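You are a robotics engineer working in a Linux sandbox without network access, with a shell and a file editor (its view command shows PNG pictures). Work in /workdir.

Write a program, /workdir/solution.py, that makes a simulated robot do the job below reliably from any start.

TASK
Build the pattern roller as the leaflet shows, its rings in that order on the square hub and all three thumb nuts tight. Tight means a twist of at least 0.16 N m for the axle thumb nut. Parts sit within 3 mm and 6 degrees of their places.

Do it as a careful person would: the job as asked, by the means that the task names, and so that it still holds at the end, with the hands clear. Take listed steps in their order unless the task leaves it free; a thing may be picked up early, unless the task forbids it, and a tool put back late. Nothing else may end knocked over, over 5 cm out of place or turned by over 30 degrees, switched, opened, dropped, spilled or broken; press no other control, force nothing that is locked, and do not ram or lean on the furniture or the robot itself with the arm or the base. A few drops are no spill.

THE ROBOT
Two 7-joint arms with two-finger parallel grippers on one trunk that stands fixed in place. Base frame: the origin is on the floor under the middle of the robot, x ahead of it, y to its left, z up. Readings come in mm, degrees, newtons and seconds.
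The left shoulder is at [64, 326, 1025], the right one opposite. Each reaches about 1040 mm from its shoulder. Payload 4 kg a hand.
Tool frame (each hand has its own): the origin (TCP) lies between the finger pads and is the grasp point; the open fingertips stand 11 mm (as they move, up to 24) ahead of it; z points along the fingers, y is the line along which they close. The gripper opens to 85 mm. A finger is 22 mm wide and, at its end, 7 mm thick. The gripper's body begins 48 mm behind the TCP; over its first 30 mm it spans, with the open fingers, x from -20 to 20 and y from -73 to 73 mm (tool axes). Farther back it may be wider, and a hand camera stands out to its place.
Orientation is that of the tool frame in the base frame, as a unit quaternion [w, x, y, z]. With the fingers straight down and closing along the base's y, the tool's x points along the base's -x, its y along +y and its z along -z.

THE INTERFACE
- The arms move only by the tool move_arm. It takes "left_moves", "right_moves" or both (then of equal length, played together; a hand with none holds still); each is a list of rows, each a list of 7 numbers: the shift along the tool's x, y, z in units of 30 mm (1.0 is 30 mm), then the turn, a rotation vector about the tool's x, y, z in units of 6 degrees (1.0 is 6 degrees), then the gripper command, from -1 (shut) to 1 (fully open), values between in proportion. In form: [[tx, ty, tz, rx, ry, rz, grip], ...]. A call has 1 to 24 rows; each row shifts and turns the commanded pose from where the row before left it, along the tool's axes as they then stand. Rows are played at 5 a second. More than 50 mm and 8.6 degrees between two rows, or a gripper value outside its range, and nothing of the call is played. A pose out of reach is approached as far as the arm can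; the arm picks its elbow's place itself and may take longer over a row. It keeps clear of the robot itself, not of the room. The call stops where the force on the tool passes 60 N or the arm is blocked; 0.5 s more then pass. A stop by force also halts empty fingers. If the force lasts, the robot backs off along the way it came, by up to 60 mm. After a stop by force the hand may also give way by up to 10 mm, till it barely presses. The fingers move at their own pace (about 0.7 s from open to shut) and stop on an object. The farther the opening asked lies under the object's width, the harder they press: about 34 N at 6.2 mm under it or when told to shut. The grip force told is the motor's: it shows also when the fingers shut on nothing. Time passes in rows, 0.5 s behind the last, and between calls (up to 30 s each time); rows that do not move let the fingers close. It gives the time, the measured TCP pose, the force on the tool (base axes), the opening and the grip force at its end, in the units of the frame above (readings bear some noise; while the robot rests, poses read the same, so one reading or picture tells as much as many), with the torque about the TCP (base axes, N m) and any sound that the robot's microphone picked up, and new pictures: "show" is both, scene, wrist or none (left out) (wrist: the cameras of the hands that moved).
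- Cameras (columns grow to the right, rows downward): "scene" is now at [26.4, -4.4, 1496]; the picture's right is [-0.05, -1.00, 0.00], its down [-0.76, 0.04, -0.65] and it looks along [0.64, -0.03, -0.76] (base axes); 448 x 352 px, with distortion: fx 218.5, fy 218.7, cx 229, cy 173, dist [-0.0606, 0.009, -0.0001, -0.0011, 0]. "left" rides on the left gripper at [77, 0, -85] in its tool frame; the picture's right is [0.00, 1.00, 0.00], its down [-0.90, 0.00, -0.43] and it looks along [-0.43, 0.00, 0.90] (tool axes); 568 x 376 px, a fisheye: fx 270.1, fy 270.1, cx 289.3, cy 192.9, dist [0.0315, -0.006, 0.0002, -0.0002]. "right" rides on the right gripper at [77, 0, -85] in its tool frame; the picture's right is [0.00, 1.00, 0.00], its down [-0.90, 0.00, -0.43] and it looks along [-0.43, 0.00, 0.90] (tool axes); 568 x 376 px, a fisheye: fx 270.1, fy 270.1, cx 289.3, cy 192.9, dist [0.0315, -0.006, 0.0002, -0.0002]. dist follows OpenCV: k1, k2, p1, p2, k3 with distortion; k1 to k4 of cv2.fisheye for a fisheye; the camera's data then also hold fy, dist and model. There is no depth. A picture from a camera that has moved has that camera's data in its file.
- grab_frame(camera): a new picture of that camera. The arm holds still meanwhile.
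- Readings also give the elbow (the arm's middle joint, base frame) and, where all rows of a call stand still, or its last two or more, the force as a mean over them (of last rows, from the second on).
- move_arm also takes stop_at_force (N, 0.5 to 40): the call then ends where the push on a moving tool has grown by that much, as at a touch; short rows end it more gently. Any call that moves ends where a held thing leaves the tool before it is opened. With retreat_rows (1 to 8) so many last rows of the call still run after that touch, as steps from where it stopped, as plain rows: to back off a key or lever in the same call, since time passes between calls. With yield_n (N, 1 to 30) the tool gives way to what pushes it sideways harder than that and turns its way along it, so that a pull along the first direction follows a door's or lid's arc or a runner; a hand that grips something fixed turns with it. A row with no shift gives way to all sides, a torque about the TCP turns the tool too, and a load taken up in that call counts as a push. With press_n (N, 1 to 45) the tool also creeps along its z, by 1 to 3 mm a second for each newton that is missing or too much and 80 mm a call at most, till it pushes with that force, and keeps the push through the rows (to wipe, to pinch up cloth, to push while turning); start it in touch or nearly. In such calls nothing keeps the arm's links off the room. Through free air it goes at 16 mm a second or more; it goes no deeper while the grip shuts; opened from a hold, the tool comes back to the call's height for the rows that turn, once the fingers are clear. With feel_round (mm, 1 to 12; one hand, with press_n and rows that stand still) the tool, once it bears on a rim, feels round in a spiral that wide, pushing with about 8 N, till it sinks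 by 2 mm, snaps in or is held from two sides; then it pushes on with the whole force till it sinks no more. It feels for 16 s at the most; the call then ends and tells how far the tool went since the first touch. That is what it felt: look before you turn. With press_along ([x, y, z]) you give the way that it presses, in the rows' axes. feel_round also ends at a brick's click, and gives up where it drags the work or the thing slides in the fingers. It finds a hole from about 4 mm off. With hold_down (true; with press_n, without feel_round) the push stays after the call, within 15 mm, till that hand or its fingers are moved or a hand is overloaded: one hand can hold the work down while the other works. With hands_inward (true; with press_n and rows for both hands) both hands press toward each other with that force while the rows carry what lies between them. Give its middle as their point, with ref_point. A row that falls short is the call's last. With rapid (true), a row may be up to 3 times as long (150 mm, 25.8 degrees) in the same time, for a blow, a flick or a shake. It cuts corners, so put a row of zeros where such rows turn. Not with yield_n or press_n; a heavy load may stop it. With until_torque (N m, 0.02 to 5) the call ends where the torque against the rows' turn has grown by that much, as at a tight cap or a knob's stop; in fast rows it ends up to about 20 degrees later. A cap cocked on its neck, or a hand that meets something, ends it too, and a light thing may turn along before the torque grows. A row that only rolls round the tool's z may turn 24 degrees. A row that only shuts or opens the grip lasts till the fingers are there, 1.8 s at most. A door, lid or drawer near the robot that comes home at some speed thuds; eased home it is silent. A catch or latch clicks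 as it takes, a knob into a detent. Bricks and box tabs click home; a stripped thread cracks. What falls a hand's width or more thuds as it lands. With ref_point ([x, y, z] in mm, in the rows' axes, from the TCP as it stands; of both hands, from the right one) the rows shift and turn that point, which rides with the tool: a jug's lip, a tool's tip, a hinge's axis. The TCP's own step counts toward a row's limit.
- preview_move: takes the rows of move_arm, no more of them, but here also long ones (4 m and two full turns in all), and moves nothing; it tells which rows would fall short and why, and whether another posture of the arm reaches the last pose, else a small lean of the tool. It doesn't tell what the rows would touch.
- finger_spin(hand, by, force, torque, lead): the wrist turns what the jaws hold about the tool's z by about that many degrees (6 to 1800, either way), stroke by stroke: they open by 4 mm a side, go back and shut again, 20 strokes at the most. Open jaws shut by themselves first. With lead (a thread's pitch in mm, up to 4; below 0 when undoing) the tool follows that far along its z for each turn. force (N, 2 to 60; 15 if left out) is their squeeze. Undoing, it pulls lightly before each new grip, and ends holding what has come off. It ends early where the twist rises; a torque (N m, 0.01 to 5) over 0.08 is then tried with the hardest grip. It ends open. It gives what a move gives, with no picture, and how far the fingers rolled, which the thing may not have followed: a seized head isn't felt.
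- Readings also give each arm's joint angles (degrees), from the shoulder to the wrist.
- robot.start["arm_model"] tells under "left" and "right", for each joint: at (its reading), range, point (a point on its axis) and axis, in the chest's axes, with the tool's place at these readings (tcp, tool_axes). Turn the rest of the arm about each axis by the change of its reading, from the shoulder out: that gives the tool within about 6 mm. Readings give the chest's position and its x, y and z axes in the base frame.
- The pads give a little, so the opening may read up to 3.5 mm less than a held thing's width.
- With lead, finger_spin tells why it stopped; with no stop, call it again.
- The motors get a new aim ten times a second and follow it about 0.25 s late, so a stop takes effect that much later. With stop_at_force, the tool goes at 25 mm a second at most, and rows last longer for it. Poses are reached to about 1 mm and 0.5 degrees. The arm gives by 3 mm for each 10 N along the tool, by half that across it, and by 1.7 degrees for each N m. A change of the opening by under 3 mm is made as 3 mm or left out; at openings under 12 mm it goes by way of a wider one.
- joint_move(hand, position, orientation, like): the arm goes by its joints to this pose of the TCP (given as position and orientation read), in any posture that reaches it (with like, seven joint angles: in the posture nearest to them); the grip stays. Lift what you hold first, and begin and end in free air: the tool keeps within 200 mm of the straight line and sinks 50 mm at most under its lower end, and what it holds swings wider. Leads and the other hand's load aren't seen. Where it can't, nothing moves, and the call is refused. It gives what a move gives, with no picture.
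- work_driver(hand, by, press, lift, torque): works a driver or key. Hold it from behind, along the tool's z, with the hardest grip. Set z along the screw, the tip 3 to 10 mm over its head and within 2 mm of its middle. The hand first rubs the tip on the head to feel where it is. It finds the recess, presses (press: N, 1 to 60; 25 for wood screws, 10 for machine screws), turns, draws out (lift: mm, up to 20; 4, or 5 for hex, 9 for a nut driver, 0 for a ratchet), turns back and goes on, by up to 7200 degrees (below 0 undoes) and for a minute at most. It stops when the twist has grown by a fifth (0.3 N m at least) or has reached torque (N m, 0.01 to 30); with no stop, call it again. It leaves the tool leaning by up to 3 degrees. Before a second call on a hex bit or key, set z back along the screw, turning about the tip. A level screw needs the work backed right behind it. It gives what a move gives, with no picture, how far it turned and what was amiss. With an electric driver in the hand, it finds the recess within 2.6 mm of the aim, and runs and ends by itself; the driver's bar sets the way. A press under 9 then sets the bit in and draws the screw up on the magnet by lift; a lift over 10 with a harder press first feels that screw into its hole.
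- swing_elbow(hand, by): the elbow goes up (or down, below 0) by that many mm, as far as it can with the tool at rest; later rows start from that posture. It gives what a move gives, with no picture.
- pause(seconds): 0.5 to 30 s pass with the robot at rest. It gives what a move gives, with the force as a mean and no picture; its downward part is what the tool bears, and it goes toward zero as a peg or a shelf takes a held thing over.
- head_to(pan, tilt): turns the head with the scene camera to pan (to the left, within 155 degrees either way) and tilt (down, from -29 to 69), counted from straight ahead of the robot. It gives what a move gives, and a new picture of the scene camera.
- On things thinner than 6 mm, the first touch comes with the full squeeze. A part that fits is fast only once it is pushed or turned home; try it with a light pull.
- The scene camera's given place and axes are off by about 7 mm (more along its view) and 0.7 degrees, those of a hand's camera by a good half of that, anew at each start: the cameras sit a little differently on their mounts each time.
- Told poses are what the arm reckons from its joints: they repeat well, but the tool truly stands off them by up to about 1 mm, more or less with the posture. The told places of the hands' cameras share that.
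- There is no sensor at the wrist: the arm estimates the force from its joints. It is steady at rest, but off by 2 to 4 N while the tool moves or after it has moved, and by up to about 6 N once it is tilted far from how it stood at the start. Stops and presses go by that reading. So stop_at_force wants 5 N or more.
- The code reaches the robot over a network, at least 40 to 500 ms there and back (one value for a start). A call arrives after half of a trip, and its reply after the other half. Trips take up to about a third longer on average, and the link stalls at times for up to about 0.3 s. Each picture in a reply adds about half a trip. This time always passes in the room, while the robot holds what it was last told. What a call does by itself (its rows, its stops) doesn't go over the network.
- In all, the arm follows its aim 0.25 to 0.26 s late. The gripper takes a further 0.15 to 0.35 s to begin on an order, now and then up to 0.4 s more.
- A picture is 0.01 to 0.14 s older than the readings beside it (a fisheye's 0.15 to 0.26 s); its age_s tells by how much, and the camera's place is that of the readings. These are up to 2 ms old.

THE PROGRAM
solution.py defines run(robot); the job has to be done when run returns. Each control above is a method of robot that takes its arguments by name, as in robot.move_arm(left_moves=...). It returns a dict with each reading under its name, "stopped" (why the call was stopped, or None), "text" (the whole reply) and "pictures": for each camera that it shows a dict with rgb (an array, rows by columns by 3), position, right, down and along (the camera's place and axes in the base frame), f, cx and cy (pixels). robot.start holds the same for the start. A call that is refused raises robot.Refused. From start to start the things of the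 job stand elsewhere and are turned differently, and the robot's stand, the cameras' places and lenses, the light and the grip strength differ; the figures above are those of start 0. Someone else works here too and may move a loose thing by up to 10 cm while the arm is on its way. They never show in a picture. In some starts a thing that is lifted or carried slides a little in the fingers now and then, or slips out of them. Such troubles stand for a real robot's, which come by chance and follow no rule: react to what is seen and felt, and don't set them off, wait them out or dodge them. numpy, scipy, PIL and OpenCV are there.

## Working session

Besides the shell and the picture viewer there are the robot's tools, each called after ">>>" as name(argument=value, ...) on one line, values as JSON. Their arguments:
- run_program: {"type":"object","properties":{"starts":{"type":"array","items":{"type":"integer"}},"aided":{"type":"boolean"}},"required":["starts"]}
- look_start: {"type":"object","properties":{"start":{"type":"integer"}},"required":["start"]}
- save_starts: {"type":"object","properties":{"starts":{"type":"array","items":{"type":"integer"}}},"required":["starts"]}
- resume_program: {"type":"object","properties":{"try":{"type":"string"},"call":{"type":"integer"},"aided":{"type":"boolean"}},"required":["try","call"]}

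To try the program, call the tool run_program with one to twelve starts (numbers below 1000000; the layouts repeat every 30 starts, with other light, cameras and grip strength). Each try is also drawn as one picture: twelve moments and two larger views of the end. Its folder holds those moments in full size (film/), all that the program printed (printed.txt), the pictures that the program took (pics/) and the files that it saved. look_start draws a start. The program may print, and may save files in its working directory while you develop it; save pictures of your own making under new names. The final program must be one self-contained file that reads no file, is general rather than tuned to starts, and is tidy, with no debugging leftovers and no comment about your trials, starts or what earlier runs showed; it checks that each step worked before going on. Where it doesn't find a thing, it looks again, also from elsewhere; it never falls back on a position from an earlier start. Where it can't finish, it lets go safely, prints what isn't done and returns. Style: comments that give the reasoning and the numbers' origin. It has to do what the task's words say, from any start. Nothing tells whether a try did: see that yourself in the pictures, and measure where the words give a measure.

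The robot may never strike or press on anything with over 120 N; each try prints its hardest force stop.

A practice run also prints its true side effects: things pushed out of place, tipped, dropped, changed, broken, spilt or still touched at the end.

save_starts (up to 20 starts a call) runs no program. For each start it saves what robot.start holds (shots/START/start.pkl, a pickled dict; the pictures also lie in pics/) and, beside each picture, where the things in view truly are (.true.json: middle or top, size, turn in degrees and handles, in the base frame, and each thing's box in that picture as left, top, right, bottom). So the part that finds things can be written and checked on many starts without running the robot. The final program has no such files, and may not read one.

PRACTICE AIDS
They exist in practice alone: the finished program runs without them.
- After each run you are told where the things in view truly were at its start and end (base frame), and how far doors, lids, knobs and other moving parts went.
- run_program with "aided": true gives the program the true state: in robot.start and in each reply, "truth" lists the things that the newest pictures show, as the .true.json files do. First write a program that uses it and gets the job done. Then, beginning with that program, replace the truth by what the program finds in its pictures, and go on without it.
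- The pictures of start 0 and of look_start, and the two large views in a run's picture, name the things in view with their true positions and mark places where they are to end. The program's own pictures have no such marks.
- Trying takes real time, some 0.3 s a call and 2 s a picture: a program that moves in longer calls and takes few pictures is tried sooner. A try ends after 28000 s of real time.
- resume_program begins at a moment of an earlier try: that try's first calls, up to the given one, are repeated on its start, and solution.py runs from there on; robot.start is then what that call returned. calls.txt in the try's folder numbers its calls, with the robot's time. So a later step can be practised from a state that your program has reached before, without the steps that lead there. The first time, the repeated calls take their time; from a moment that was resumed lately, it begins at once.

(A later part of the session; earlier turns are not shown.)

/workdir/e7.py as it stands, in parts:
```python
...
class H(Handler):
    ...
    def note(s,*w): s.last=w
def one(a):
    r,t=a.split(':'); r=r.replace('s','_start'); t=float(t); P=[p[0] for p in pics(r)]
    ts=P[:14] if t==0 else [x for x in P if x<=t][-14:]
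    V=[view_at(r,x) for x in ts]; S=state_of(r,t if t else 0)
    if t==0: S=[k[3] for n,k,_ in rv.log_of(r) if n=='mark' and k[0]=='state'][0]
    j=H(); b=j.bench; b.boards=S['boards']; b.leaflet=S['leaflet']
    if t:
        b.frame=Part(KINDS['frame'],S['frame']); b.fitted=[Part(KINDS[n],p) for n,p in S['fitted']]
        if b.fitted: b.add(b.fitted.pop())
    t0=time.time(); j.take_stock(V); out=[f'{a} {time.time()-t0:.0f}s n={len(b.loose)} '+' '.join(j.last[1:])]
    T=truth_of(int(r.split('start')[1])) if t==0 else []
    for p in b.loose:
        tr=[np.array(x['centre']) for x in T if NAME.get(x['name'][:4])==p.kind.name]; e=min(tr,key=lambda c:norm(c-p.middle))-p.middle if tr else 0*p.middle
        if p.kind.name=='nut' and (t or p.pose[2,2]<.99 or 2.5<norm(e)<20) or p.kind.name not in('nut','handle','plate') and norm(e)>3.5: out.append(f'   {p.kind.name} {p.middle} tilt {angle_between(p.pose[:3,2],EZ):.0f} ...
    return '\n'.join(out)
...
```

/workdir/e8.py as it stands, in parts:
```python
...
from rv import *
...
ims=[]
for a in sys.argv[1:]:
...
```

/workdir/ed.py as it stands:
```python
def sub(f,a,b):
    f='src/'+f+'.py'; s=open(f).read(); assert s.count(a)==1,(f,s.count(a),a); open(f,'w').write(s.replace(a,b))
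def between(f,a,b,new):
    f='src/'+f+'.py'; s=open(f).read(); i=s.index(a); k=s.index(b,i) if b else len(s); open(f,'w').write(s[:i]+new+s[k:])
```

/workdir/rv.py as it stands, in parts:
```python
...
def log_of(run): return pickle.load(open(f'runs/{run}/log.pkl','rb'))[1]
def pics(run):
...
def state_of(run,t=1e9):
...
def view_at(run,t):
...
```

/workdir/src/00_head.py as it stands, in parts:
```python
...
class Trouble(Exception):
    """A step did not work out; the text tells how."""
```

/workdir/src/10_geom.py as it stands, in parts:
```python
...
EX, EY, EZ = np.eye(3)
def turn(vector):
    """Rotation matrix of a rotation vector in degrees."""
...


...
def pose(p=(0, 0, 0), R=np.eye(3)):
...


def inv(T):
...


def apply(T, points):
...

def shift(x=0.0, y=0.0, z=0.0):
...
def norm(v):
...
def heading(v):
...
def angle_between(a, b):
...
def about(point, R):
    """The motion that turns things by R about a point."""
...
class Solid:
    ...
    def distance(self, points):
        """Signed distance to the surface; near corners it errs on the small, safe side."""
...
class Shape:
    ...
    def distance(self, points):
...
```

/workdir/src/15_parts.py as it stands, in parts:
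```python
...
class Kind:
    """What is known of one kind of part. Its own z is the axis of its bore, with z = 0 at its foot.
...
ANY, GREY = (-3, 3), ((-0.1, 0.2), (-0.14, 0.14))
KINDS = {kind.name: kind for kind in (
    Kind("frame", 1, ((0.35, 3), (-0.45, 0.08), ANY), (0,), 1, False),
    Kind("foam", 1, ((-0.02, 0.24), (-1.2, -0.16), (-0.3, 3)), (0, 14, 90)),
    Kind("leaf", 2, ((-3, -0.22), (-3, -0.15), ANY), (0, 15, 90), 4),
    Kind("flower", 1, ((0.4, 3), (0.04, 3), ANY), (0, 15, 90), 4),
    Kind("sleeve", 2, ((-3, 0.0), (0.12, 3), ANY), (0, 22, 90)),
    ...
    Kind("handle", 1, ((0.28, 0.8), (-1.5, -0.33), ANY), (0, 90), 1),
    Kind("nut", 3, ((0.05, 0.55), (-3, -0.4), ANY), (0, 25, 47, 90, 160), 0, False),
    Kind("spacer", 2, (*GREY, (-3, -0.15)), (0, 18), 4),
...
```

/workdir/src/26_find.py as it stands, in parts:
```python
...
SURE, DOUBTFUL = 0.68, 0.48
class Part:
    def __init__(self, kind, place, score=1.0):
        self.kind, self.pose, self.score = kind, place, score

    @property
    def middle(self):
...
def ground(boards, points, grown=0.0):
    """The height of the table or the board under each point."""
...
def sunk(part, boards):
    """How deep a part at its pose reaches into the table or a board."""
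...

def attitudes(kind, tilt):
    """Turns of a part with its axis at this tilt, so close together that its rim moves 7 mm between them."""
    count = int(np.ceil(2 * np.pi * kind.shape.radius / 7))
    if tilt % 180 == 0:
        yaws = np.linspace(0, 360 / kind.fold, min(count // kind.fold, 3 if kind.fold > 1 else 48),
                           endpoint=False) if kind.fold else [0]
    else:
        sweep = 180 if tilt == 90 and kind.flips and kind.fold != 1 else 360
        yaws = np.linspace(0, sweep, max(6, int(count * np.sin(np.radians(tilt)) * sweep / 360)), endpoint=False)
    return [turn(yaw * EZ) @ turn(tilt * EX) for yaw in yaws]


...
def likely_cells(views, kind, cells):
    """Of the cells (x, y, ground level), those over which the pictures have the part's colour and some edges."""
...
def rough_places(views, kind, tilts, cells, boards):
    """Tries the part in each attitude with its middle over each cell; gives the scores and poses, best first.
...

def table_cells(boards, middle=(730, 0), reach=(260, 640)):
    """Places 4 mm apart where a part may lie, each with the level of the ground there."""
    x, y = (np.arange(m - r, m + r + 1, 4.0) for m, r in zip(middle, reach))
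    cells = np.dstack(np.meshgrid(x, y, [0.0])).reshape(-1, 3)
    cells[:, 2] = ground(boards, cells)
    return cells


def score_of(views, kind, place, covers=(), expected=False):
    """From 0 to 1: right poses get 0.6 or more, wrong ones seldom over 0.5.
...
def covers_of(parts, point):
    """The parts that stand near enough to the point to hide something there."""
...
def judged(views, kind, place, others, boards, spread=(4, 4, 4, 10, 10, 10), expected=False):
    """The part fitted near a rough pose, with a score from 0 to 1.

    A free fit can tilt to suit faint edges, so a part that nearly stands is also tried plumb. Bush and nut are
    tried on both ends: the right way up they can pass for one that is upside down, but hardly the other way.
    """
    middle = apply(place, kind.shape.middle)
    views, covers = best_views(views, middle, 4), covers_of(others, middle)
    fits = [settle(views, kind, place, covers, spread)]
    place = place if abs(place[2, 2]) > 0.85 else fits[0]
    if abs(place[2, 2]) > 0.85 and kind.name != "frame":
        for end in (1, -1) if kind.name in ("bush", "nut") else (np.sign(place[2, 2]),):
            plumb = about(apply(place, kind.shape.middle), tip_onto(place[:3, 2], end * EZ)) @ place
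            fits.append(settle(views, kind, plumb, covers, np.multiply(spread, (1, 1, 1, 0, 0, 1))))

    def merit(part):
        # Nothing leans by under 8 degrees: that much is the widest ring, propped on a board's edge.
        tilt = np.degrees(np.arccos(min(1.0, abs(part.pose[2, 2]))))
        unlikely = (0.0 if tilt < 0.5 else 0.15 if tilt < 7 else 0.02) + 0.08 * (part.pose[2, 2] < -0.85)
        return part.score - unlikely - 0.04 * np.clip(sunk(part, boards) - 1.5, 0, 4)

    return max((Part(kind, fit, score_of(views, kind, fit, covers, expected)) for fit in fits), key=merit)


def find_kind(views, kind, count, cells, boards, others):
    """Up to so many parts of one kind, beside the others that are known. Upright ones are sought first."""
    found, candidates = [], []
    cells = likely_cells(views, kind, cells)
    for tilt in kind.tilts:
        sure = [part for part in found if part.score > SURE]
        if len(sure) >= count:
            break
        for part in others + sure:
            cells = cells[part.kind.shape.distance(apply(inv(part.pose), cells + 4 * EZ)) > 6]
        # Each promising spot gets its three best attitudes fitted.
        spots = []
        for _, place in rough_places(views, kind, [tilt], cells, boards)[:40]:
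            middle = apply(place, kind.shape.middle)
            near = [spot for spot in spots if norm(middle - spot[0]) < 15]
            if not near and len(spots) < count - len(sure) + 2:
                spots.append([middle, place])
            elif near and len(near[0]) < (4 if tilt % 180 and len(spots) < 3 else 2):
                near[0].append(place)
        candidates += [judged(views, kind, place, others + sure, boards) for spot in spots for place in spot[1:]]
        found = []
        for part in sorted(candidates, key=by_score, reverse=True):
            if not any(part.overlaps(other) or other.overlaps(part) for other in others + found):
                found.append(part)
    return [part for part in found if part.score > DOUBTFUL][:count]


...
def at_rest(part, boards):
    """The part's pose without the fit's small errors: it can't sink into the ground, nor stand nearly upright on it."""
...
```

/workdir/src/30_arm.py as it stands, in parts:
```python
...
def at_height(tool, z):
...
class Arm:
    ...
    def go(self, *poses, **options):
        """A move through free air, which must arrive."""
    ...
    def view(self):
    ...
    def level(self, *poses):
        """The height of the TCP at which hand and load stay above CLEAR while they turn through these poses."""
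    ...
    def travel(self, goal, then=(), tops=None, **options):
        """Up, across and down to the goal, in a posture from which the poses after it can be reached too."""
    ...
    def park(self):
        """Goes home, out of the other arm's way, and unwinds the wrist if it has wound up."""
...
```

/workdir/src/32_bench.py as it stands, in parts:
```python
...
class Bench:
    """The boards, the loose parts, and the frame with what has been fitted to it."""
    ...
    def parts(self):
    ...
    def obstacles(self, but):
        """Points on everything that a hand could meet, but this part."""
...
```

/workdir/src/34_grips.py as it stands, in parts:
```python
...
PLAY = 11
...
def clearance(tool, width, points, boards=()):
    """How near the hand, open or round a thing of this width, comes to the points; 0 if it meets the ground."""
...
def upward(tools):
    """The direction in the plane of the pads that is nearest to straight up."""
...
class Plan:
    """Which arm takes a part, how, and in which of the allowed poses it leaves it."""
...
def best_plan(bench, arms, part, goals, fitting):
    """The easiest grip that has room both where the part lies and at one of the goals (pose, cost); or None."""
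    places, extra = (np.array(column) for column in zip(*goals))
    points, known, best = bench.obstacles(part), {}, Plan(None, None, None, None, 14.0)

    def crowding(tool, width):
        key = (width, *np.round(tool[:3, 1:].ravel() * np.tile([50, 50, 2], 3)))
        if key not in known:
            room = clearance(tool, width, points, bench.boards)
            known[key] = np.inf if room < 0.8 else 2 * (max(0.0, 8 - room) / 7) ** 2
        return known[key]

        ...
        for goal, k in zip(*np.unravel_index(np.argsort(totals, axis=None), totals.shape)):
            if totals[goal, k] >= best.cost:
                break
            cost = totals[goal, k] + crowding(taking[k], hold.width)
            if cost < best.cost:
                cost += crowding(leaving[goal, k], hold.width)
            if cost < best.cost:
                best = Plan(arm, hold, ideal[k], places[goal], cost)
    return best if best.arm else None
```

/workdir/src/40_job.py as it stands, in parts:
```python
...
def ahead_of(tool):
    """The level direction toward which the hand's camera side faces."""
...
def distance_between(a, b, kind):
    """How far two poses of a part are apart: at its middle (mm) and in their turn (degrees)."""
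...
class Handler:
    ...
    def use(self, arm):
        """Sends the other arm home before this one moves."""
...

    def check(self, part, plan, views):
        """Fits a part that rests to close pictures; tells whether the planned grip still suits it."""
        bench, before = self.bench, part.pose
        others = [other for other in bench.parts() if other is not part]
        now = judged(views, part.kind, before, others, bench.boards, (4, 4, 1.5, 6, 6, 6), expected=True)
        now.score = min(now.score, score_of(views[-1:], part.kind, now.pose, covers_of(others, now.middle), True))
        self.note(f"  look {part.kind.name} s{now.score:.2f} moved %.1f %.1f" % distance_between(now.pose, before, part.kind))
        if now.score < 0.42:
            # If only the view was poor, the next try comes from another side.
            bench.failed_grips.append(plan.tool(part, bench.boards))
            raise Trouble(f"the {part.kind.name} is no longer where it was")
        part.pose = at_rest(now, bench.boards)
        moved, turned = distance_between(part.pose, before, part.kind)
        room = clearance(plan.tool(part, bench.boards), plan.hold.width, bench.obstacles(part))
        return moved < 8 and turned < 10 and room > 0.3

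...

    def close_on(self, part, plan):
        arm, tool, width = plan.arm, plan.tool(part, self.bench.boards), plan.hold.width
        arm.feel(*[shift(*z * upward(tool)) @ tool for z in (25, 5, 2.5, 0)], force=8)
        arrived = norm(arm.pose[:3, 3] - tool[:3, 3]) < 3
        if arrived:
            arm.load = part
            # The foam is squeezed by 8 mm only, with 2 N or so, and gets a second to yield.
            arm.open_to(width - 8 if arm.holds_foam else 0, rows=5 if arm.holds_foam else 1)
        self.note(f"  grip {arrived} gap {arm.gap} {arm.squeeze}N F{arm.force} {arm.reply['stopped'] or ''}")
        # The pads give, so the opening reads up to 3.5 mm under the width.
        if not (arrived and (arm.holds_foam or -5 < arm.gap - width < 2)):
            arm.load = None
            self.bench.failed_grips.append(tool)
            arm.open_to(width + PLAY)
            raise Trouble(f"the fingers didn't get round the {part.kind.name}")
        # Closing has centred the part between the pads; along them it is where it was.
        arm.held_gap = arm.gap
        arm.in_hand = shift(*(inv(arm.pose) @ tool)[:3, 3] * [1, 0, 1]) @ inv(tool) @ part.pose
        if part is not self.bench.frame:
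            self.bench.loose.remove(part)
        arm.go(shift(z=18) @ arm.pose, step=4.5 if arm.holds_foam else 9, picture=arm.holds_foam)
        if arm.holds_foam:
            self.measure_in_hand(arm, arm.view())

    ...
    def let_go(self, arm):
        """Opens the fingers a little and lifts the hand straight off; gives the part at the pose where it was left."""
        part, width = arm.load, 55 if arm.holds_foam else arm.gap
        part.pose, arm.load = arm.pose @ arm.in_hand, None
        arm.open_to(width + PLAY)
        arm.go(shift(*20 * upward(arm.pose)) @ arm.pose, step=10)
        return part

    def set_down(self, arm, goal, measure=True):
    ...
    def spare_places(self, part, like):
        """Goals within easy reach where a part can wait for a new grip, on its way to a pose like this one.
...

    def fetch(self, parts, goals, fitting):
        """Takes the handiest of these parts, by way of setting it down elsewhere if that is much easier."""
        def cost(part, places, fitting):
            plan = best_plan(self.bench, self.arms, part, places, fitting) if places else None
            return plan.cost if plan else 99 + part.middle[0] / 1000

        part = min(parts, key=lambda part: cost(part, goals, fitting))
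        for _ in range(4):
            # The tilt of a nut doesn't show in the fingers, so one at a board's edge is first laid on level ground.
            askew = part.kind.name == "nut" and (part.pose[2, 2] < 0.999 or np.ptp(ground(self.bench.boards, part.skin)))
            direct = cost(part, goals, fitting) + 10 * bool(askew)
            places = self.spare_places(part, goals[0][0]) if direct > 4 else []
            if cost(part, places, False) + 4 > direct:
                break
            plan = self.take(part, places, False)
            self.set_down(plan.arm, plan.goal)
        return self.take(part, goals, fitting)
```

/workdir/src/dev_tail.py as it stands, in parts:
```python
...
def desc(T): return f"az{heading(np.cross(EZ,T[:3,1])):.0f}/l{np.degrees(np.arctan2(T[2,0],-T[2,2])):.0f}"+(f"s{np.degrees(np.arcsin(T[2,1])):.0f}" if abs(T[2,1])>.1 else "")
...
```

View /workdir/v/s.png

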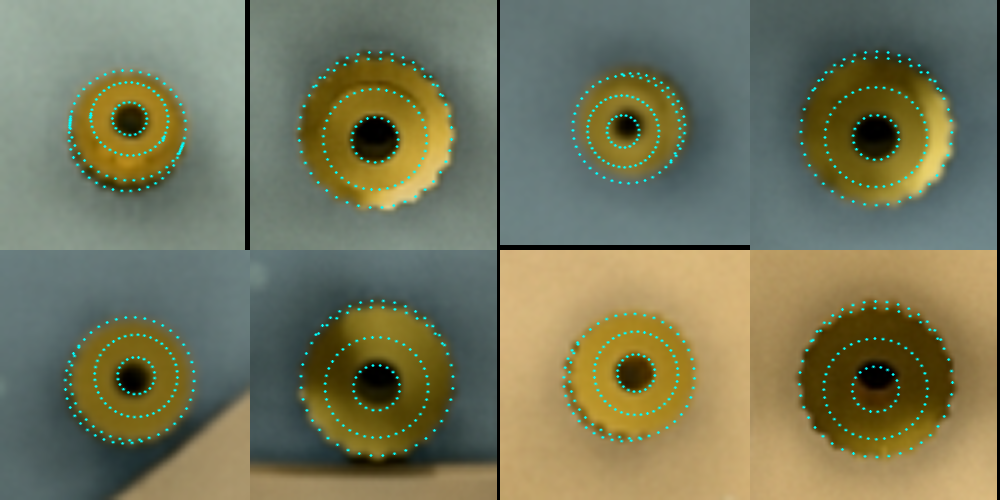

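```bash
cd /workdir && python3 - <<'E'
from ed import *
sub('15_parts','Kind("foam", 1, ((-0.02, 0.24), (-1.2, -0.16), (-0.3, 3))','Kind("foam", 1, ((-0.02, 0.29), (-1.2, -0.16), (-0.3, 3))')
sub('15_parts','Kind("nut", 3, ((0.05, 0.55), (-3, -0.4), ANY)','Kind("nut", 3, ((0.05, 0.55), (-3, -0.2), ANY)')
between('26_find','    def merit(part):','    return max((Part(kind, fit, score_of','''    def merit(part):
        # Propped on a board's edge, the widest ring leans by 8 degrees; on a peg, by 13. Less is the fit's error.
        tilt = np.degrees(np.arccos(min(1.0, abs(part.pose[2, 2]))))
        unlikely = 0.0 if tilt < 0.5 else 0.15 if tilt < (7 if at_edge(part, boards) else 12) else 0.02
        # A bush on its flange can pass for one on its neck. A nut's collar, where it is on top, shows but faintly.
        unlikely += (part.pose[2, 2] < -0.85) * {"bush": 0.1, "nut": -0.08}.get(kind.name, 0)
        return part.score - unlikely - 0.04 * np.clip(sunk(part, boards) - 1.5, 0, 4)

''')
sub('26_find','''so a part that nearly stands is also tried plumb. Bush and nut are
    tried on both ends: the right way up they can pass for one that is upside down, but hardly the other way.''','''so a part that nearly stands is also tried plumb; bush and nut on both ends.''')
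sub('26_find','''def attitudes(kind, tilt):''','''def at_edge(part, boards):
    return bool(np.ptp([ground(boards, part.skin, grown) for grown in (-1.0, 1.0)]))


def attitudes(kind, tilt):''')
sub('26_find','''        self.kind, self.pose, self.score = kind, place, score
''','''        self.kind, self.pose, self.score = kind, place, score
        self.views = []
''')
between('40_job','    def check(self','    def close_on(','''    def check(self, part, plan):
        """Fits a part that rests to the last close pictures of it; tells whether the planned grip still suits it."""
        bench, before, views = self.bench, part.pose, part.views[-3:] + [plan.arm.view()]
        others = [other for other in bench.parts() if other is not part]
        now = judged(views, part.kind, before, others, bench.boards, (4, 4, 1.5, 6, 6, 6), expected=True)
        now.score = min(now.score, score_of(views[-1:], part.kind, now.pose, covers_of(others, now.middle), True))
        self.note(f"  look {part.kind.name} s{now.score:.2f} moved %.1f %.1f" % distance_between(now.pose, before, part.kind))
        if now.score < 0.42:
            # If only the view was poor, the next try comes from another side.
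            bench.failed_grips.append(plan.tool(part, bench.boards))
            raise Trouble(f"the {part.kind.name} is no longer where it was")
        part.pose, part.views = at_rest(now, bench.boards), views
        moved, turned = distance_between(part.pose, before, part.kind)
        room = clearance(plan.tool(part, bench.boards), plan.hold.width, bench.obstacles(part))
        return moved < 8 and turned < 10 and room > 0.3

    def take(self, part, plan):
        """Picks the part up as planned, unless a closer look shows that it lies otherwise; tells whether it did.

        It looks twice on the way down, because the part may have been moved meanwhile.
        """
        arm, tool = plan.arm, plan.tool(part, self.bench.boards)
        self.note(f" plan {part.kind.name} {arm.name} cost {plan.cost:.1f} at {part.middle.round()} tilt {angle_between(part.pose[:3, 2], EZ):.0f} pick {desc(tool)} put {desc(plan.goal @ plan.ideal)}")
        self.use(arm)
        if np.abs(arm.joints[[4, 6]]).max() > 100:
            arm.park()
        arm.opening = plan.hold.width + PLAY
        above, up = at_height(tool, arm.level(tool, tool)), upward(tool)
        # The part shows between the fingers from within their plane. A hand that leans out stands back a little.
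        aside = (above - tool)[2, 3] * (up / up[2] - EZ) - 45 * (tool[2, 0] > -0.1) * ahead_of(tool)
        arm.travel(shift(*aside) @ above, then=(above, tool, above), picture=True)
        if not self.check(part, plan):
            return False
        near = shift(*35 * up) @ plan.tool(part, self.bench.boards)
        arm.go(at_height(near, above[2, 3]), near, step=25, picture=True)
        if not self.check(part, plan):
            return False
        self.close_on(part, plan)
        return True

''')
sub('40_job','''        part.pose, arm.load = arm.pose @ arm.in_hand, None
''','''        part.pose, part.views, arm.load = arm.pose @ arm.in_hand, [], None
''')
between('40_job','    def fetch(self',None,'''    def fetch(self, parts, goals, fitting):
        """Takes the handiest of these parts, by way of setting it down elsewhere if that is much easier."""
        def planned(part, places, fitting):
            plan = best_plan(self.bench, self.arms, part, places, fitting)
            # A nut's tilt doesn't show in the fingers, so one that leans is better laid on level ground first.
            if fitting and part.kind.name == "nut" and (part.pose[2, 2] < 0.97 or at_edge(part, self.bench.boards)):
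                plan.cost += 10
            return plan

        part = min(parts, key=lambda part: (planned(part, goals, fitting).cost, part.middle[0]))
        for _ in range(10):
            plan = direct = planned(part, goals, fitting)
            if direct.cost > 4:
                plan = min(direct, planned(part, self.spare_places(part, goals[0][0]), False),
                           key=lambda plan: plan.cost + 4 * (plan is not direct))
            if not plan.arm:
                raise Trouble(f"there is no room to grip the {part.kind.name}")
            if self.take(part, plan):
                if plan is direct:
                    return plan
                self.set_down(plan.arm, plan.goal)
        raise Trouble(f"no grip suits the {part.kind.name}")
''')
sub('34_grips','''goals (pose, cost); or None."""
    places, extra = (np.array(column) for column in zip(*goals))
''','''goals (pose, cost).

    Where there is none, the plan has no arm and an infinite cost.
    """
    places = np.reshape([place for place, _ in goals], (-1, 4, 4))
    extra = np.array([cost for _, cost in goals])
''')
sub('34_grips','    return best if best.arm else None','    return best if best.arm else Plan(None, None, None, None, np.inf)')
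E
OMP_NUM_THREADS=1 OPENBLAS_NUM_THREADS=1 python3 e7.py 025s1:1020 025s25:847 025s25:936 025s27:886 025s27:1088 025s24:913 025 021
```

```text
025s1:1020 15s n=1 0.59 nut66
   nut [743.   8. 747.] tilt 180 s0.66 err [0. 0. 0.]
025s25:847 15s n=1 0.54 nut81
   nut [ 616. -264.  749.] tilt 0 s0.81 err [ 0. -0.  0.]
025s25:936 8s n=1 0.49 nut68
   nut [ 707. -163.  751.] tilt 32 s0.68 err [ 0. -0.  0.]
025s27:886 3s n=1 0.58 nut76
   nut [ 530. -355.  747.] tilt 0 s0.76 err [ 0. -0.  0.]
025s27:1088 4s n=1 0.59 nut75
   nut [ 530. -355.  747.] tilt 0 s0.75 err [ 0. -0.  0.]
025s24:913 3s n=1 0.62 nut69
   nut [ 518. -316.  749.] tilt 12 s0.69 err [ 0. -0.  0.]
025s1:0 29s n=16 0.79 foa75 lea90 lea89 flo86 sle70 sle70 pla76 han73 nut83 nut80 nut71 spa89 spa87 bus80 bus73 hub88
   nut [ 514. -100.  751.] tilt 37 s0.71 err [ 106. -164.    4.]
025s4:0 32s n=16 0.71 foa72 lea77 lea76 flo71 sle89 sle76 pla80 han70 nut89 nut83 nut78 spa82 spa66 bus67 bus61 hub75
025s6:0 20s n=16 0.82 foa73 lea86 lea82 flo87 sle80 sle78 pla76 han73 nut85 nut83 nut77 spa83 spa80 bus71 bus71 hub71
025s7:0 27s n=16 0.72 foa75 lea81 lea79 flo76 sle78 sle73 pla83 han70 nut83 nut82 nut67 spa80 spa76 bus70 bus69 hub75
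025s10:0 27s n=16 0.73 foa74 lea76 lea73 flo80 sle84 sle79 pla80 han72 nut88 nut80 nut80 spa88 spa75 bus75 bus68 hub80
025s12:0 24s n=16 0.75 foa72 lea89 lea79 flo79 sle81 sle76 pla80 han70 nut85 nut80 nut79 spa79 spa78 bus70 bus68 hub84
025s13:0 33s n=16 0.75 foa79 lea85 lea85 flo70 sle75 sle73 pla82 han67 nut88 nut82 nut63 spa89 spa74 bus76 bus74 hub68
   nut [ 512. -290.  749.] tilt 13 s0.82 err [0. 1. 0.]
025s16:0 53s n=16 0.73 foa60 lea81 lea79 flo70 sle78 sle70 pla82 han65 nut83 nut81 nut69 spa74 spa70 bus64 bus62 hub62
025s20:0 36s n=16 0.74 foa71 lea81 lea66 flo85 sle72 sle68 pla77 han65 nut77 nut75 nut66 spa82 spa79 bus78 bus71 hub76
025s24:0 45s n=16 0.76 foa67 lea89 lea81 flo85 sle77 sle76 pla83 han70 nut80 nut74 nut67 spa83 spa82 bus73 bus67 hub89
   nut [ 535. -200.  751.] tilt 42 s0.80 err [ -15. -123.   -1.]
   nut [ 520. -323.  751.] tilt 32 s0.67 err [-0. -0. -1.]
025s25:0 41s n=16 0.70 foa65 lea75 lea73 flo70 sle71 sle69 pla81 han66 nut82 nut78 nut69 spa70 spa66 bus68 bus68 hub72
   nut [ 644. -278.  751.] tilt 42 s0.82 err [-134. -209.   -2.]
   nut [ 526. -554.  751.] tilt 15 s0.78 err [ 0. -3. -2.]
   nut [ 510. -487.  749.] tilt 13 s0.69 err [ 0. -0.  0.]
025s27:0 25s n=16 0.80 foa73 lea79 lea76 flo81 sle73 sle71 pla79 han68 nut88 nut83 nut71 spa82 spa74 bus73 bus72 hub78
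021s0:0 23s n=16 0.81 foa69 lea88 lea80 flo83 sle87 sle76 pla81 han73 nut87 nut79 nut74 spa83 spa80 bus75 bus70 hub85
021s2:0 40s n=16 0.68 foa75 lea88 lea77 flo85 sle92 sle87 pla82 han66 nut87 nut77 nut54 spa81 spa74 bus74 bus69 hub85
   nut [ 562. -316.  755.] tilt 180 s0.54 err [-0. -1. -3.]
021s3:0 30s n=16 0.75 foa74 lea89 lea82 flo77 sle81 sle77 pla76 han60 nut80 nut78 nut75 spa83 spa70 bus66 bus65 hub87
021s5:0 43s n=16 0.70 foa74 lea83 lea83 flo87 sle75 sle74 pla79 han68 nut76 nut73 nut72 spa89 spa76 bus68 bus66 hub67
   nut [ 640. -436.  755.] tilt 0 s0.76 err [ 1.  2. -0.]
021s8:0 45s n=16 0.63 foa71 lea89 lea69 flo74 sle77 sle74 pla80 han62 nut86 nut81 nut55 spa75 spa68 bus69 bus64 hub71
   nut [ 514. -280.  754.] tilt 99 s0.55 err [ 2. -6. -3.]
021s9:0 29s n=16 0.68 foa76 lea81 lea71 flo77 sle73 sle65 pla74 han67 nut84 nut81 nut77 spa85 spa72 bus64 bus56 hub83
   nut [ 549. -455.  749.] tilt 11 s0.77 err [ 0. -1.  0.]
021s13:0 20s n=16 0.78 foa73 lea89 lea83 flo70 sle82 sle72 pla81 han68 nut82 nut78 nut75 spa87 spa80 bus78 bus72 hub72
   nut [ 512. -290.  749.] tilt 14 s0.82 err [0. 1. 0.]
   nut [ 511. -486.  749.] tilt 14 s0.75 err [  1. 197.   0.]
021s14:0 42s n=16 0.73 foa80 lea78 lea73 flo91 sle80 sle77 pla73 han70 nut90 nut86 nut51 spa80 spa70 bus71 bus65 hub86
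   nut [870. 153. 759.] tilt 102 s0.51 err [-169. -445.   -4.]
021s19:0 33s n=16 0.71 foa71 lea88 lea87 flo85 sle84 sle77 pla79 han72 nut86 nut81 nut72 spa87 spa85 bus71 bus71 hub79
   nut [ 715. -224.  751.] tilt 35 s0.81 err [0. 1. 0.]
021s25:0 44s n=16 0.65 foa64 lea79 lea74 flo69 sle73 sle67 pla81 han66 nut81 nut79 nut64 spa73 spa65 bus69 bus68 hub74
   nut [ 643. -278.  751.] tilt 42 s0.81 err [-133. -209.   -2.]
   nut [ 525. -556.  749.] tilt 14 s0.79 err [ 1. -1.  0.]
   nut [ 508. -486.  747.] tilt 0 s0.64 err [ 2. -1.  2.]
021s26:0 38s n=16 0.70 foa77 lea81 lea74 flo82 sle82 sle79 pla78 han68 nut83 nut83 nut53 spa86 spa82 bus79 bus64 hub77
   nut [ 611. -409.  752.] tilt 43 s0.53 err [125.   9.   3.]
021s29:0 24s n=16 0.69 foa69 lea81 lea77 flo91 sle80 sle70 pla74 han73 nut80 nut75 nut73 spa91 spa72 bus62 bus62 hub89
   nut [ 510. -132.  750.] tilt 25 s0.75 err [ 1.  0. -0.]
   nut [647. -79. 751.] tilt 44 s0.73 err [-0.  1. -0.]
```

```bash
cd /workdir && grep -h "stock" runs/021_start14/notes.txt | head -2; python3 - <<'E'
from rv import *
np.set_printoptions(precision=0,suppress=True)
for r in ('021_start14','021_start2','021_start8','021_start26'):
    S=[k[3] for n,k,_ in log_of(r) if n=='mark' and k[0]=='state'][0]
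    print(r,[(apply(q,[0,0,7]),int(angle_between(q[:3,2],EZ))) for n,q in S['loose'] if n=='nut'])
E
rm -f v/s.png; python3 e8.py 021s2:0:nut:562,-316 021s8:0:nut:514,-280 021s26:0:nut:611,-409
```

```text
60 stock 0.69 foa66 lea80 lea73 flo92 sle85 sle81 pla75 han72 nut85 nut81 nut66 spa81 spa68 bus73 bus69 hub87
392 stock 0.67 lea69 sle78 pla73 han71 nut81 nut82 spa70 foa63 nut66 bus62
021_start14 [(array([ 621., -284.,  755.]), 0), (array([ 700., -292.,  755.]), 0), (array([ 540., -323.,  755.]), 51)]
021_start2 [(array([ 604., -432.,  755.]), 0), (array([ 739., -424.,  755.]), 0), (array([ 563., -316.,  755.]), 48)]
021_start8 [(array([ 780., -344.,  755.]), 0), (array([ 534., -179.,  757.]), 7), (array([ 515., -286.,  753.]), 30)]
021_start26 [(array([ 737., -399.,  755.]), 0), (array([ 612., -405.,  754.]), 42), (array([ 734., -301.,  755.]), 0)]
021s2:0:nut:562,-316 0.734131896173276 [ 562.73 -316.06  752.57] 47.74495476515794
   [0.89 0.98] [ 0.38 -1.61 -0.55] 328
   [0.54 0.99] [ 0.29 -0.88 -0.28] 461
   [0.79 0.99] [ 0.32 -1.12 -0.57] 512
   [0.72 0.99] [ 0.3  -0.9  -0.36] 634
021s8:0:nut:514,-280 0.7176428928392052 [ 515.55 -285.79  750.23] 31.795639502911115
   [0.77 0.99] [ 0.35 -1.37 -0.35] 333
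   [0.68 0.99] [ 0.33 -1.   -0.48] 455
   [0.77 0.99] [ 0.35 -1.15 -0.48] 491
   [0.67 0.99] [ 0.32 -0.86 -0.52] 612
021s26:0:nut:611,-409 0.8063848988829709 [ 612.15 -405.06  750.99] 43.565768776463905
   [0.92 0.97] [ 0.36 -1.14 -0.03] 281
   [0.84 0.99] [ 0.37 -1.34 -0.45] 336
   [0.75 0.99] [ 0.28 -0.67  0.02] 398
   [0.73 0.99] [ 0.3  -0.96 -0.23] 530
```

View /workdir/v/s.png

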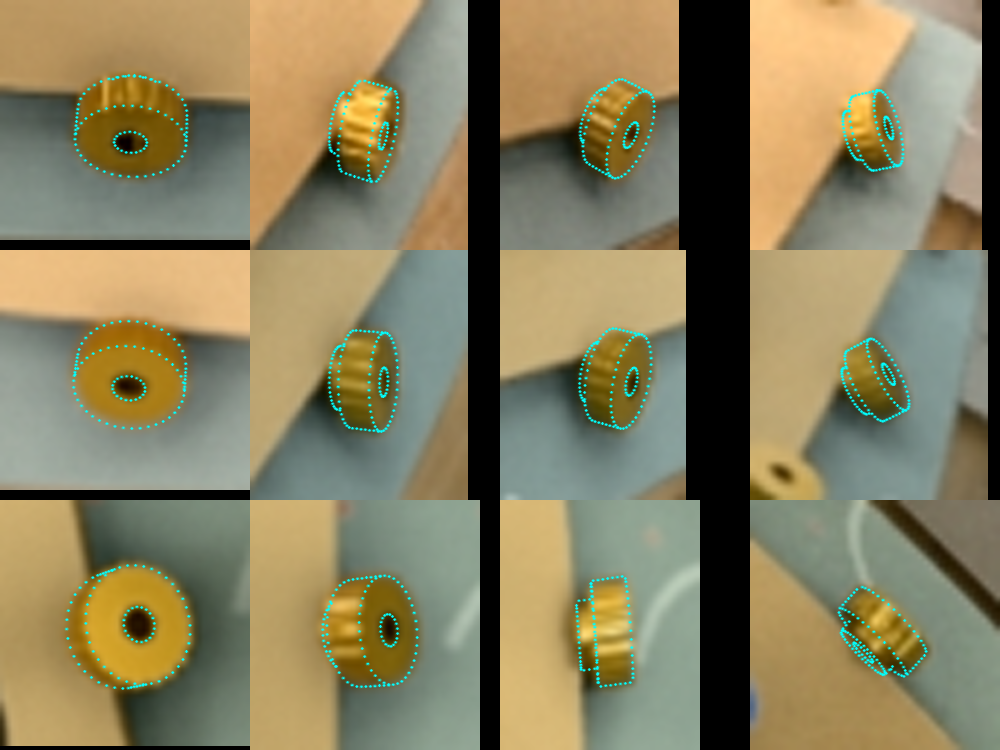

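```bash
cd /workdir && cat > e10.py <<'E'
from rv import *
np.set_printoptions(precision=0,suppress=True,linewidth=200)
kind=KINDS['nut']
for r,xy in (('021_start2',(563,-316)),('021_start14',(540,-323)),('021_start8',(515,-286))):
    V=[view_at(r,p[0]) for p in pics(r)[:14]]; S=[k[3] for n,k,_ in log_of(r) if n=='mark' and k[0]=='state'][0]
    cells=likely_cells(V,kind,table_cells(S['boards']))
    for n,q in S['loose']+[('frame',S['frame'])]:
        if norm(q[:2,3]-xy)>15: cells=cells[KINDS[n].shape.distance(apply(inv(q),cells+4*EZ))>6]
    print(r,len(cells),(np.linalg.norm(cells[:,:2]-xy,axis=1)<4).sum())
    for tilt in (25,47):
        for s,pl in rough_places(V,kind,[tilt],cells,S['boards'])[:5]:
            p=judged(V,kind,pl,[],S['boards']); print('  ',tilt,f'{s:.3f}',apply(pl,[0,0,7]),f'az{heading(pl[:3,2]):.0f}','->',f'{p.score:.2f}',p.middle,int(angle_between(p.pose[:3,2],EZ)))
E
python3 e10.py
```

```text
021_start2 18308 2
   25 0.367 [ 942. -200.  750.] az30 -> 0.22 [ 945. -199.  751.] 179
   25 0.359 [ 478. -576.  750.] az-30 -> 0.34 [ 472. -572.  757.] 179
   25 0.350 [ 562. -316.  752.] az150 -> 0.74 [ 563. -316.  753.] 47
   25 0.347 [ 562. -316.  753.] az30 -> 0.53 [ 562. -316.  753.] 179
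   25 0.345 [ 930. -176.  750.] az30 -> 0.29 [ 928. -175.  752.] 179
   47 0.390 [610. 352. 760.] az126 -> 0.35 [609. 350. 766.] 32
   47 0.381 [ 562. -316.  752.] az162 -> 0.73 [ 563. -316.  753.] 47
   47 0.367 [ 934. -172.  752.] az18 -> 0.55 [ 933. -171.  756.] 60
   47 0.365 [918.  20. 752.] az18 -> 0.24 [923.  17. 746.] 40
   47 0.361 [918.  24. 752.] az-18 -> 0.24 [917.  24. 750.] 50
021_start14 18405 4
   25 0.381 [618. 508. 750.] az90 -> 0.21 [619. 506. 753.] 42
   25 0.369 [626. 508. 750.] az90 -> 0.20 [627. 514. 745.] 179
   25 0.353 [ 538. -324.  750.] az30 -> 0.52 [ 538. -324.  753.] 0
   25 0.345 [ 538. -324.  750.] az-150 -> 0.69 [ 540. -323.  750.] 48
   25 0.339 [610. 240. 758.] az90 -> 0.37 [607. 246. 758.] 19
   47 0.398 [618. 508. 752.] az90 -> 0.23 [618. 508. 752.] 39
   47 0.382 [ 542. -324.  752.] az-162 -> 0.69 [ 541. -323.  751.] 48
   47 0.381 [ 542. -324.  752.] az162 -> 0.70 [ 541. -323.  751.] 48
   47 0.368 [518. 400. 760.] az126 -> 0.37 [517. 402. 760.] 53
   47 0.368 [522. 408. 760.] az162 -> 0.32 [519. 406. 761.] 41
021_start8 14545 4
   25 0.426 [ 514. -284.  750.] az-150 -> 0.72 [ 516. -286.  750.] 31
   25 0.397 [ 514. -284.  750.] az30 -> 0.50 [ 516. -286.  753.] 179
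   25 0.395 [ 514. -284.  750.] az-90 -> 0.51 [ 515. -286.  753.] 179
   25 0.394 [ 514. -284.  750.] az-30 -> 0.51 [ 515. -286.  753.] 179
   25 0.391 [ 514. -284.  750.] az90 -> 0.51 [ 515. -286.  753.] 179
   47 0.393 [ 514. -284.  752.] az54 -> 0.57 [ 514. -288.  745.] 42
   47 0.385 [ 582. -436.  752.] az-90 -> 0.41 [ 582. -439.  749.] 41
   47 0.381 [ 514. -288.  752.] az90 -> 0.51 [ 515. -286.  752.] 179
   47 0.376 [ 530. -180.  760.] az18 -> 0.81 [ 535. -179.  755.] 0
   47 0.375 [ 518. -288.  752.] az126 -> 0.51 [ 514. -285.  747.] 179
```

```bash
cd /workdir && python3 - <<'E'
from ed import *
between('26_find','        # Each promising spot gets','        found = []\n','''        # The most promising spots are fitted, each in up to three attitudes.
        tried = []
        for _, place in rough_places(views, kind, [tilt], cells, boards)[:60]:
            middle = apply(place, kind.shape.middle)
            again = sum(norm(middle - other) < 15 for other in tried)
            if again < (3 if tilt % 180 else 1) and len(tried) < count - len(sure) + (11 if tilt % 180 else 3):
                tried.append(middle)
                candidates.append(judged(views, kind, place, others + sure, boards))
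''')
sub('26_find','''"nut": -0.08}.get(kind.name, 0)''','''"nut": -0.12 * part.score}.get(kind.name, 0)''')
sub('15_parts','Kind("nut", 3, ((0.05, 0.55), (-3, -0.2), ANY)','Kind("nut", 3, ((0.05, 0.55), (-3, -0.28), ANY)')
E
sed -i 's/p.pose\[2,2\]<.99 or 2.5<norm(e)<20/p.score<.62 or 2.5<norm(e)<20/; s/+.\x27.join(j.last\[1:\])\]/+" ".join(w for w in j.last[1:] if w[:3]=="nut" or w[-2:]<"65")]/' e7.py; grep -n "j.last" e7.py | cut -c1-200; OMP_NUM_THREADS=1 OPENBLAS_NUM_THREADS=1 timeout 560 python3 e7.py 025s1:1020 025s25:936 025s27:886 025s27:1088 021 025s24:0 025s16:0 025s27:0 025s1:0
```

```text
19:    t0=time.time(); j.take_stock(V); out=[f'{a} {time.time()-t0:.0f}s n={len(b.loose)} '+' '.join(j.last[1:])]
025s1:1020 12s n=1 0.59 nut66
   nut [743.   8. 747.] tilt 180 s0.66 err [0. 0. 0.]
025s25:936 7s n=1 0.49 nut68
   nut [ 707. -163.  751.] tilt 32 s0.68 err [ 0. -0.  0.]
025s27:886 2s n=1 0.58 nut72
   nut [ 530. -355.  747.] tilt 0 s0.72 err [ 0. -0.  0.]
025s27:1088 2s n=1 0.59 nut71
   nut [ 530. -355.  747.] tilt 0 s0.71 err [ 0. -0.  0.]
021s0:0 22s n=16 0.81 foa69 lea88 lea80 flo83 sle87 sle76 pla81 han73 nut87 nut79 nut74 spa83 spa80 bus75 bus70 hub85
021s2:0 26s n=16 0.68 foa75 lea88 lea77 flo85 sle92 sle87 pla82 han66 nut87 nut77 nut74 spa81 spa74 bus74 bus69 hub85
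021s3:0 27s n=16 0.75 foa74 lea89 lea82 flo77 sle81 sle77 pla76 han60 nut80 nut78 nut75 spa83 spa70 bus66 bus65 hub87
021s5:0 34s n=16 0.70 foa74 lea83 lea83 flo87 sle75 sle74 pla79 han68 nut76 nut73 nut72 spa89 spa76 bus68 bus66 hub67
   nut [ 640. -436.  755.] tilt 0 s0.76 err [ 1.  2. -0.]
021s8:0 35s n=16 0.63 foa71 lea89 lea69 flo74 sle77 sle74 pla80 han62 nut86 nut81 nut72 spa75 spa68 bus69 bus64 hub71
021s9:0 34s n=16 0.68 foa76 lea81 lea71 flo77 sle73 sle65 pla74 han67 nut84 nut81 nut77 spa85 spa72 bus64 bus56 hub83
021s13:0 24s n=16 0.78 foa73 lea89 lea83 flo70 sle82 sle72 pla81 han68 nut82 nut78 nut75 spa87 spa80 bus78 bus72 hub72
021s14:0 35s n=16 0.73 foa80 lea78 lea73 flo91 sle80 sle77 pla73 han70 nut90 nut86 nut69 spa80 spa70 bus71 bus65 hub86
021s19:0 36s n=16 0.71 foa71 lea88 lea87 flo85 sle84 sle77 pla79 han72 nut86 nut80 nut72 spa87 spa85 bus71 bus71 hub79
021s25:0 55s n=16 0.65 foa64 lea79 lea74 flo69 sle73 sle67 pla81 han66 nut81 nut79 nut64 spa73 spa65 bus69 bus68 hub74
   nut [ 508. -486.  747.] tilt 0 s0.64 err [ 2. -1.  2.]
021s26:0 33s n=16 0.70 foa77 lea81 lea74 flo82 sle82 sle79 pla78 han68 nut83 nut83 nut81 spa86 spa82 bus79 bus64 hub77
021s29:0 29s n=16 0.69 foa69 lea81 lea77 flo91 sle80 sle70 pla74 han73 nut80 nut75 nut73 spa91 spa72 bus62 bus62 hub89
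025s24:0 47s n=16 0.76 foa67 lea89 lea81 flo85 sle77 sle76 pla83 han70 nut80 nut74 nut67 spa83 spa82 bus73 bus67 hub89
025s16:0 51s n=16 0.73 foa60 lea81 lea79 flo70 sle78 sle70 pla82 han65 nut83 nut81 nut69 spa74 spa70 bus64 bus62 hub62
025s27:0 22s n=16 0.80 foa73 lea79 lea76 flo81 sle73 sle71 pla79 han68 nut88 nut83 nut71 spa82 spa74 bus73 bus72 hub78
025s1:0 26s n=16 0.79 foa75 lea90 lea89 flo86 sle70 sle70 pla76 han73 nut83 nut80 nut71 spa89 spa87 bus80 bus74 hub88
```

```bash
cd /workdir && python3 - <<'E'
from ed import *
sub('26_find','''def table_cells(boards, middle=(730, 0), reach=(260, 640)):
    """Places 4 mm apart where a part may lie, each with the level of the ground there."""
    x, y = (np.arange(m - r, m + r + 1, 4.0) for m, r in zip(middle, reach))''','''def table_cells(boards, middle=(730, 0), reach=(260, 640), pitch=4.0):
    """A grid of places where a part may lie, each with the level of the ground there."""
    x, y = (np.arange(m - r, m + r + 1, pitch) for m, r in zip(middle, reach))''')
sub('40_job','''        now.score = min(now.score, score_of(views[-1:]''','''        if now.score < SURE and part is not bench.frame:
            # From afar it may have been taken to lie in another way.
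            cells = table_cells(bench.boards, part.middle, (10, 10), 2.0)
            now = max([now, *find_kind(views, part.kind, 1, cells, bench.boards, others)],
                      key=lambda found: found.score + 0.06 * (found is now))
        now.score = min(now.score, score_of(views[-1:]''')
E
cat > e11.py <<'E'
from rv import *
import time
np.set_printoptions(precision=1,suppress=True,linewidth=200)
class H(Handler):
    def __init__(s): s.bench=Bench()
    def note(s,*w): s.last=w[0]
class Pl:
    def tool(s,*a): return shift(z=2000)
    class hold: width=27
kind=KINDS['nut']
for r,looks,m in [('025_start24',(705,708),(520,-323,751)),('025_start24',(669,671),(535,-199,751)),('025_start1',(769,771),(514,-100,751)),('025_start25',(953,956),(706,-162,747)),('025_start1',(1038,1040),(743,8,747)),('025_start25',(772,775),(510,-486,749)),('025_start1',(644,646),(619,-265,755))]:
    V=[view_at(r,x) for x in looks]; S=state_of(r,looks[0]); o=[]
    for R in (turn(180*EX),turn(95*EY),turn(32*EX),np.eye(3)):
        j=H(); b=j.bench; b.boards=S['boards']; b.leaflet=S['leaflet']; b.frame=Part(KINDS['frame'],S['frame'])
        mm=np.array(m,float)+[2,-2,0]; p=Part(kind,about(mm,R)@shift(*(mm-kind.shape.middle))); p.pose=at_rest(p,b.boards); b.loose=[p]; pl=Pl(); t0=time.time(); s=''
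        try:
            for v in V:
                class A: view=staticmethod(lambda:v)
                pl.arm=A; j.check(p,pl); s+=f' {j.last[12:16]} t{angle_between(p.pose[:3,2],EZ):.0f}'
        except Trouble: s+=' TROUBLE'
        o.append(s+f' {time.time()-t0:.0f}s')
    print(r,looks,*o,sep=' |')
E
python3 e11.py
```

```text
025_start24 |(705, 708) | 0.70 t0 0.85 t29 0s | 0.70 t0 0.85 t29 0s | 0.70 t0 0.85 t29 0s | 0.70 t0 0.85 t29 0s
025_start24 |(669, 671) | 0.79 t0 0.83 t29 0s | 0.79 t0 0.83 t29 0s | 0.79 t0 0.83 t29 0s | 0.79 t0 0.83 t29 0s
025_start1 |(769, 771) | 0.83 t41 0.85 t40 0s | 0.83 t41 0.85 t40 0s | 0.83 t41 0.85 t40 0s | 0.83 t41 0.85 t40 0s
025_start25 |(953, 956) | 0.80 t0 0.73 t0 0s | 0.94 t0 0.73 t0 0s | 0.94 t0 0.73 t0 0s | 0.82 t0 0.73 t0 0s
025_start1 |(1038, 1040) | 0.90 t0 0.72 t180 0s | 0.98 t0 0.72 t180 0s | 0.98 t0 0.72 t180 0s | 0.90 t0 0.72 t180 0s
025_start25 |(772, 775) | 0.77 t0 0.81 t12 0s | 0.90 t0 0.82 t11 0s | 0.90 t0 0.82 t11 0s | 0.87 t0 0.82 t12 0s
025_start1 |(644, 646) | 0.97 t0 0.71 t0 0s | 0.98 t0 0.71 t0 0s | 0.94 t0 0.72 t0 0s | 0.97 t0 0.71 t0 0s
```

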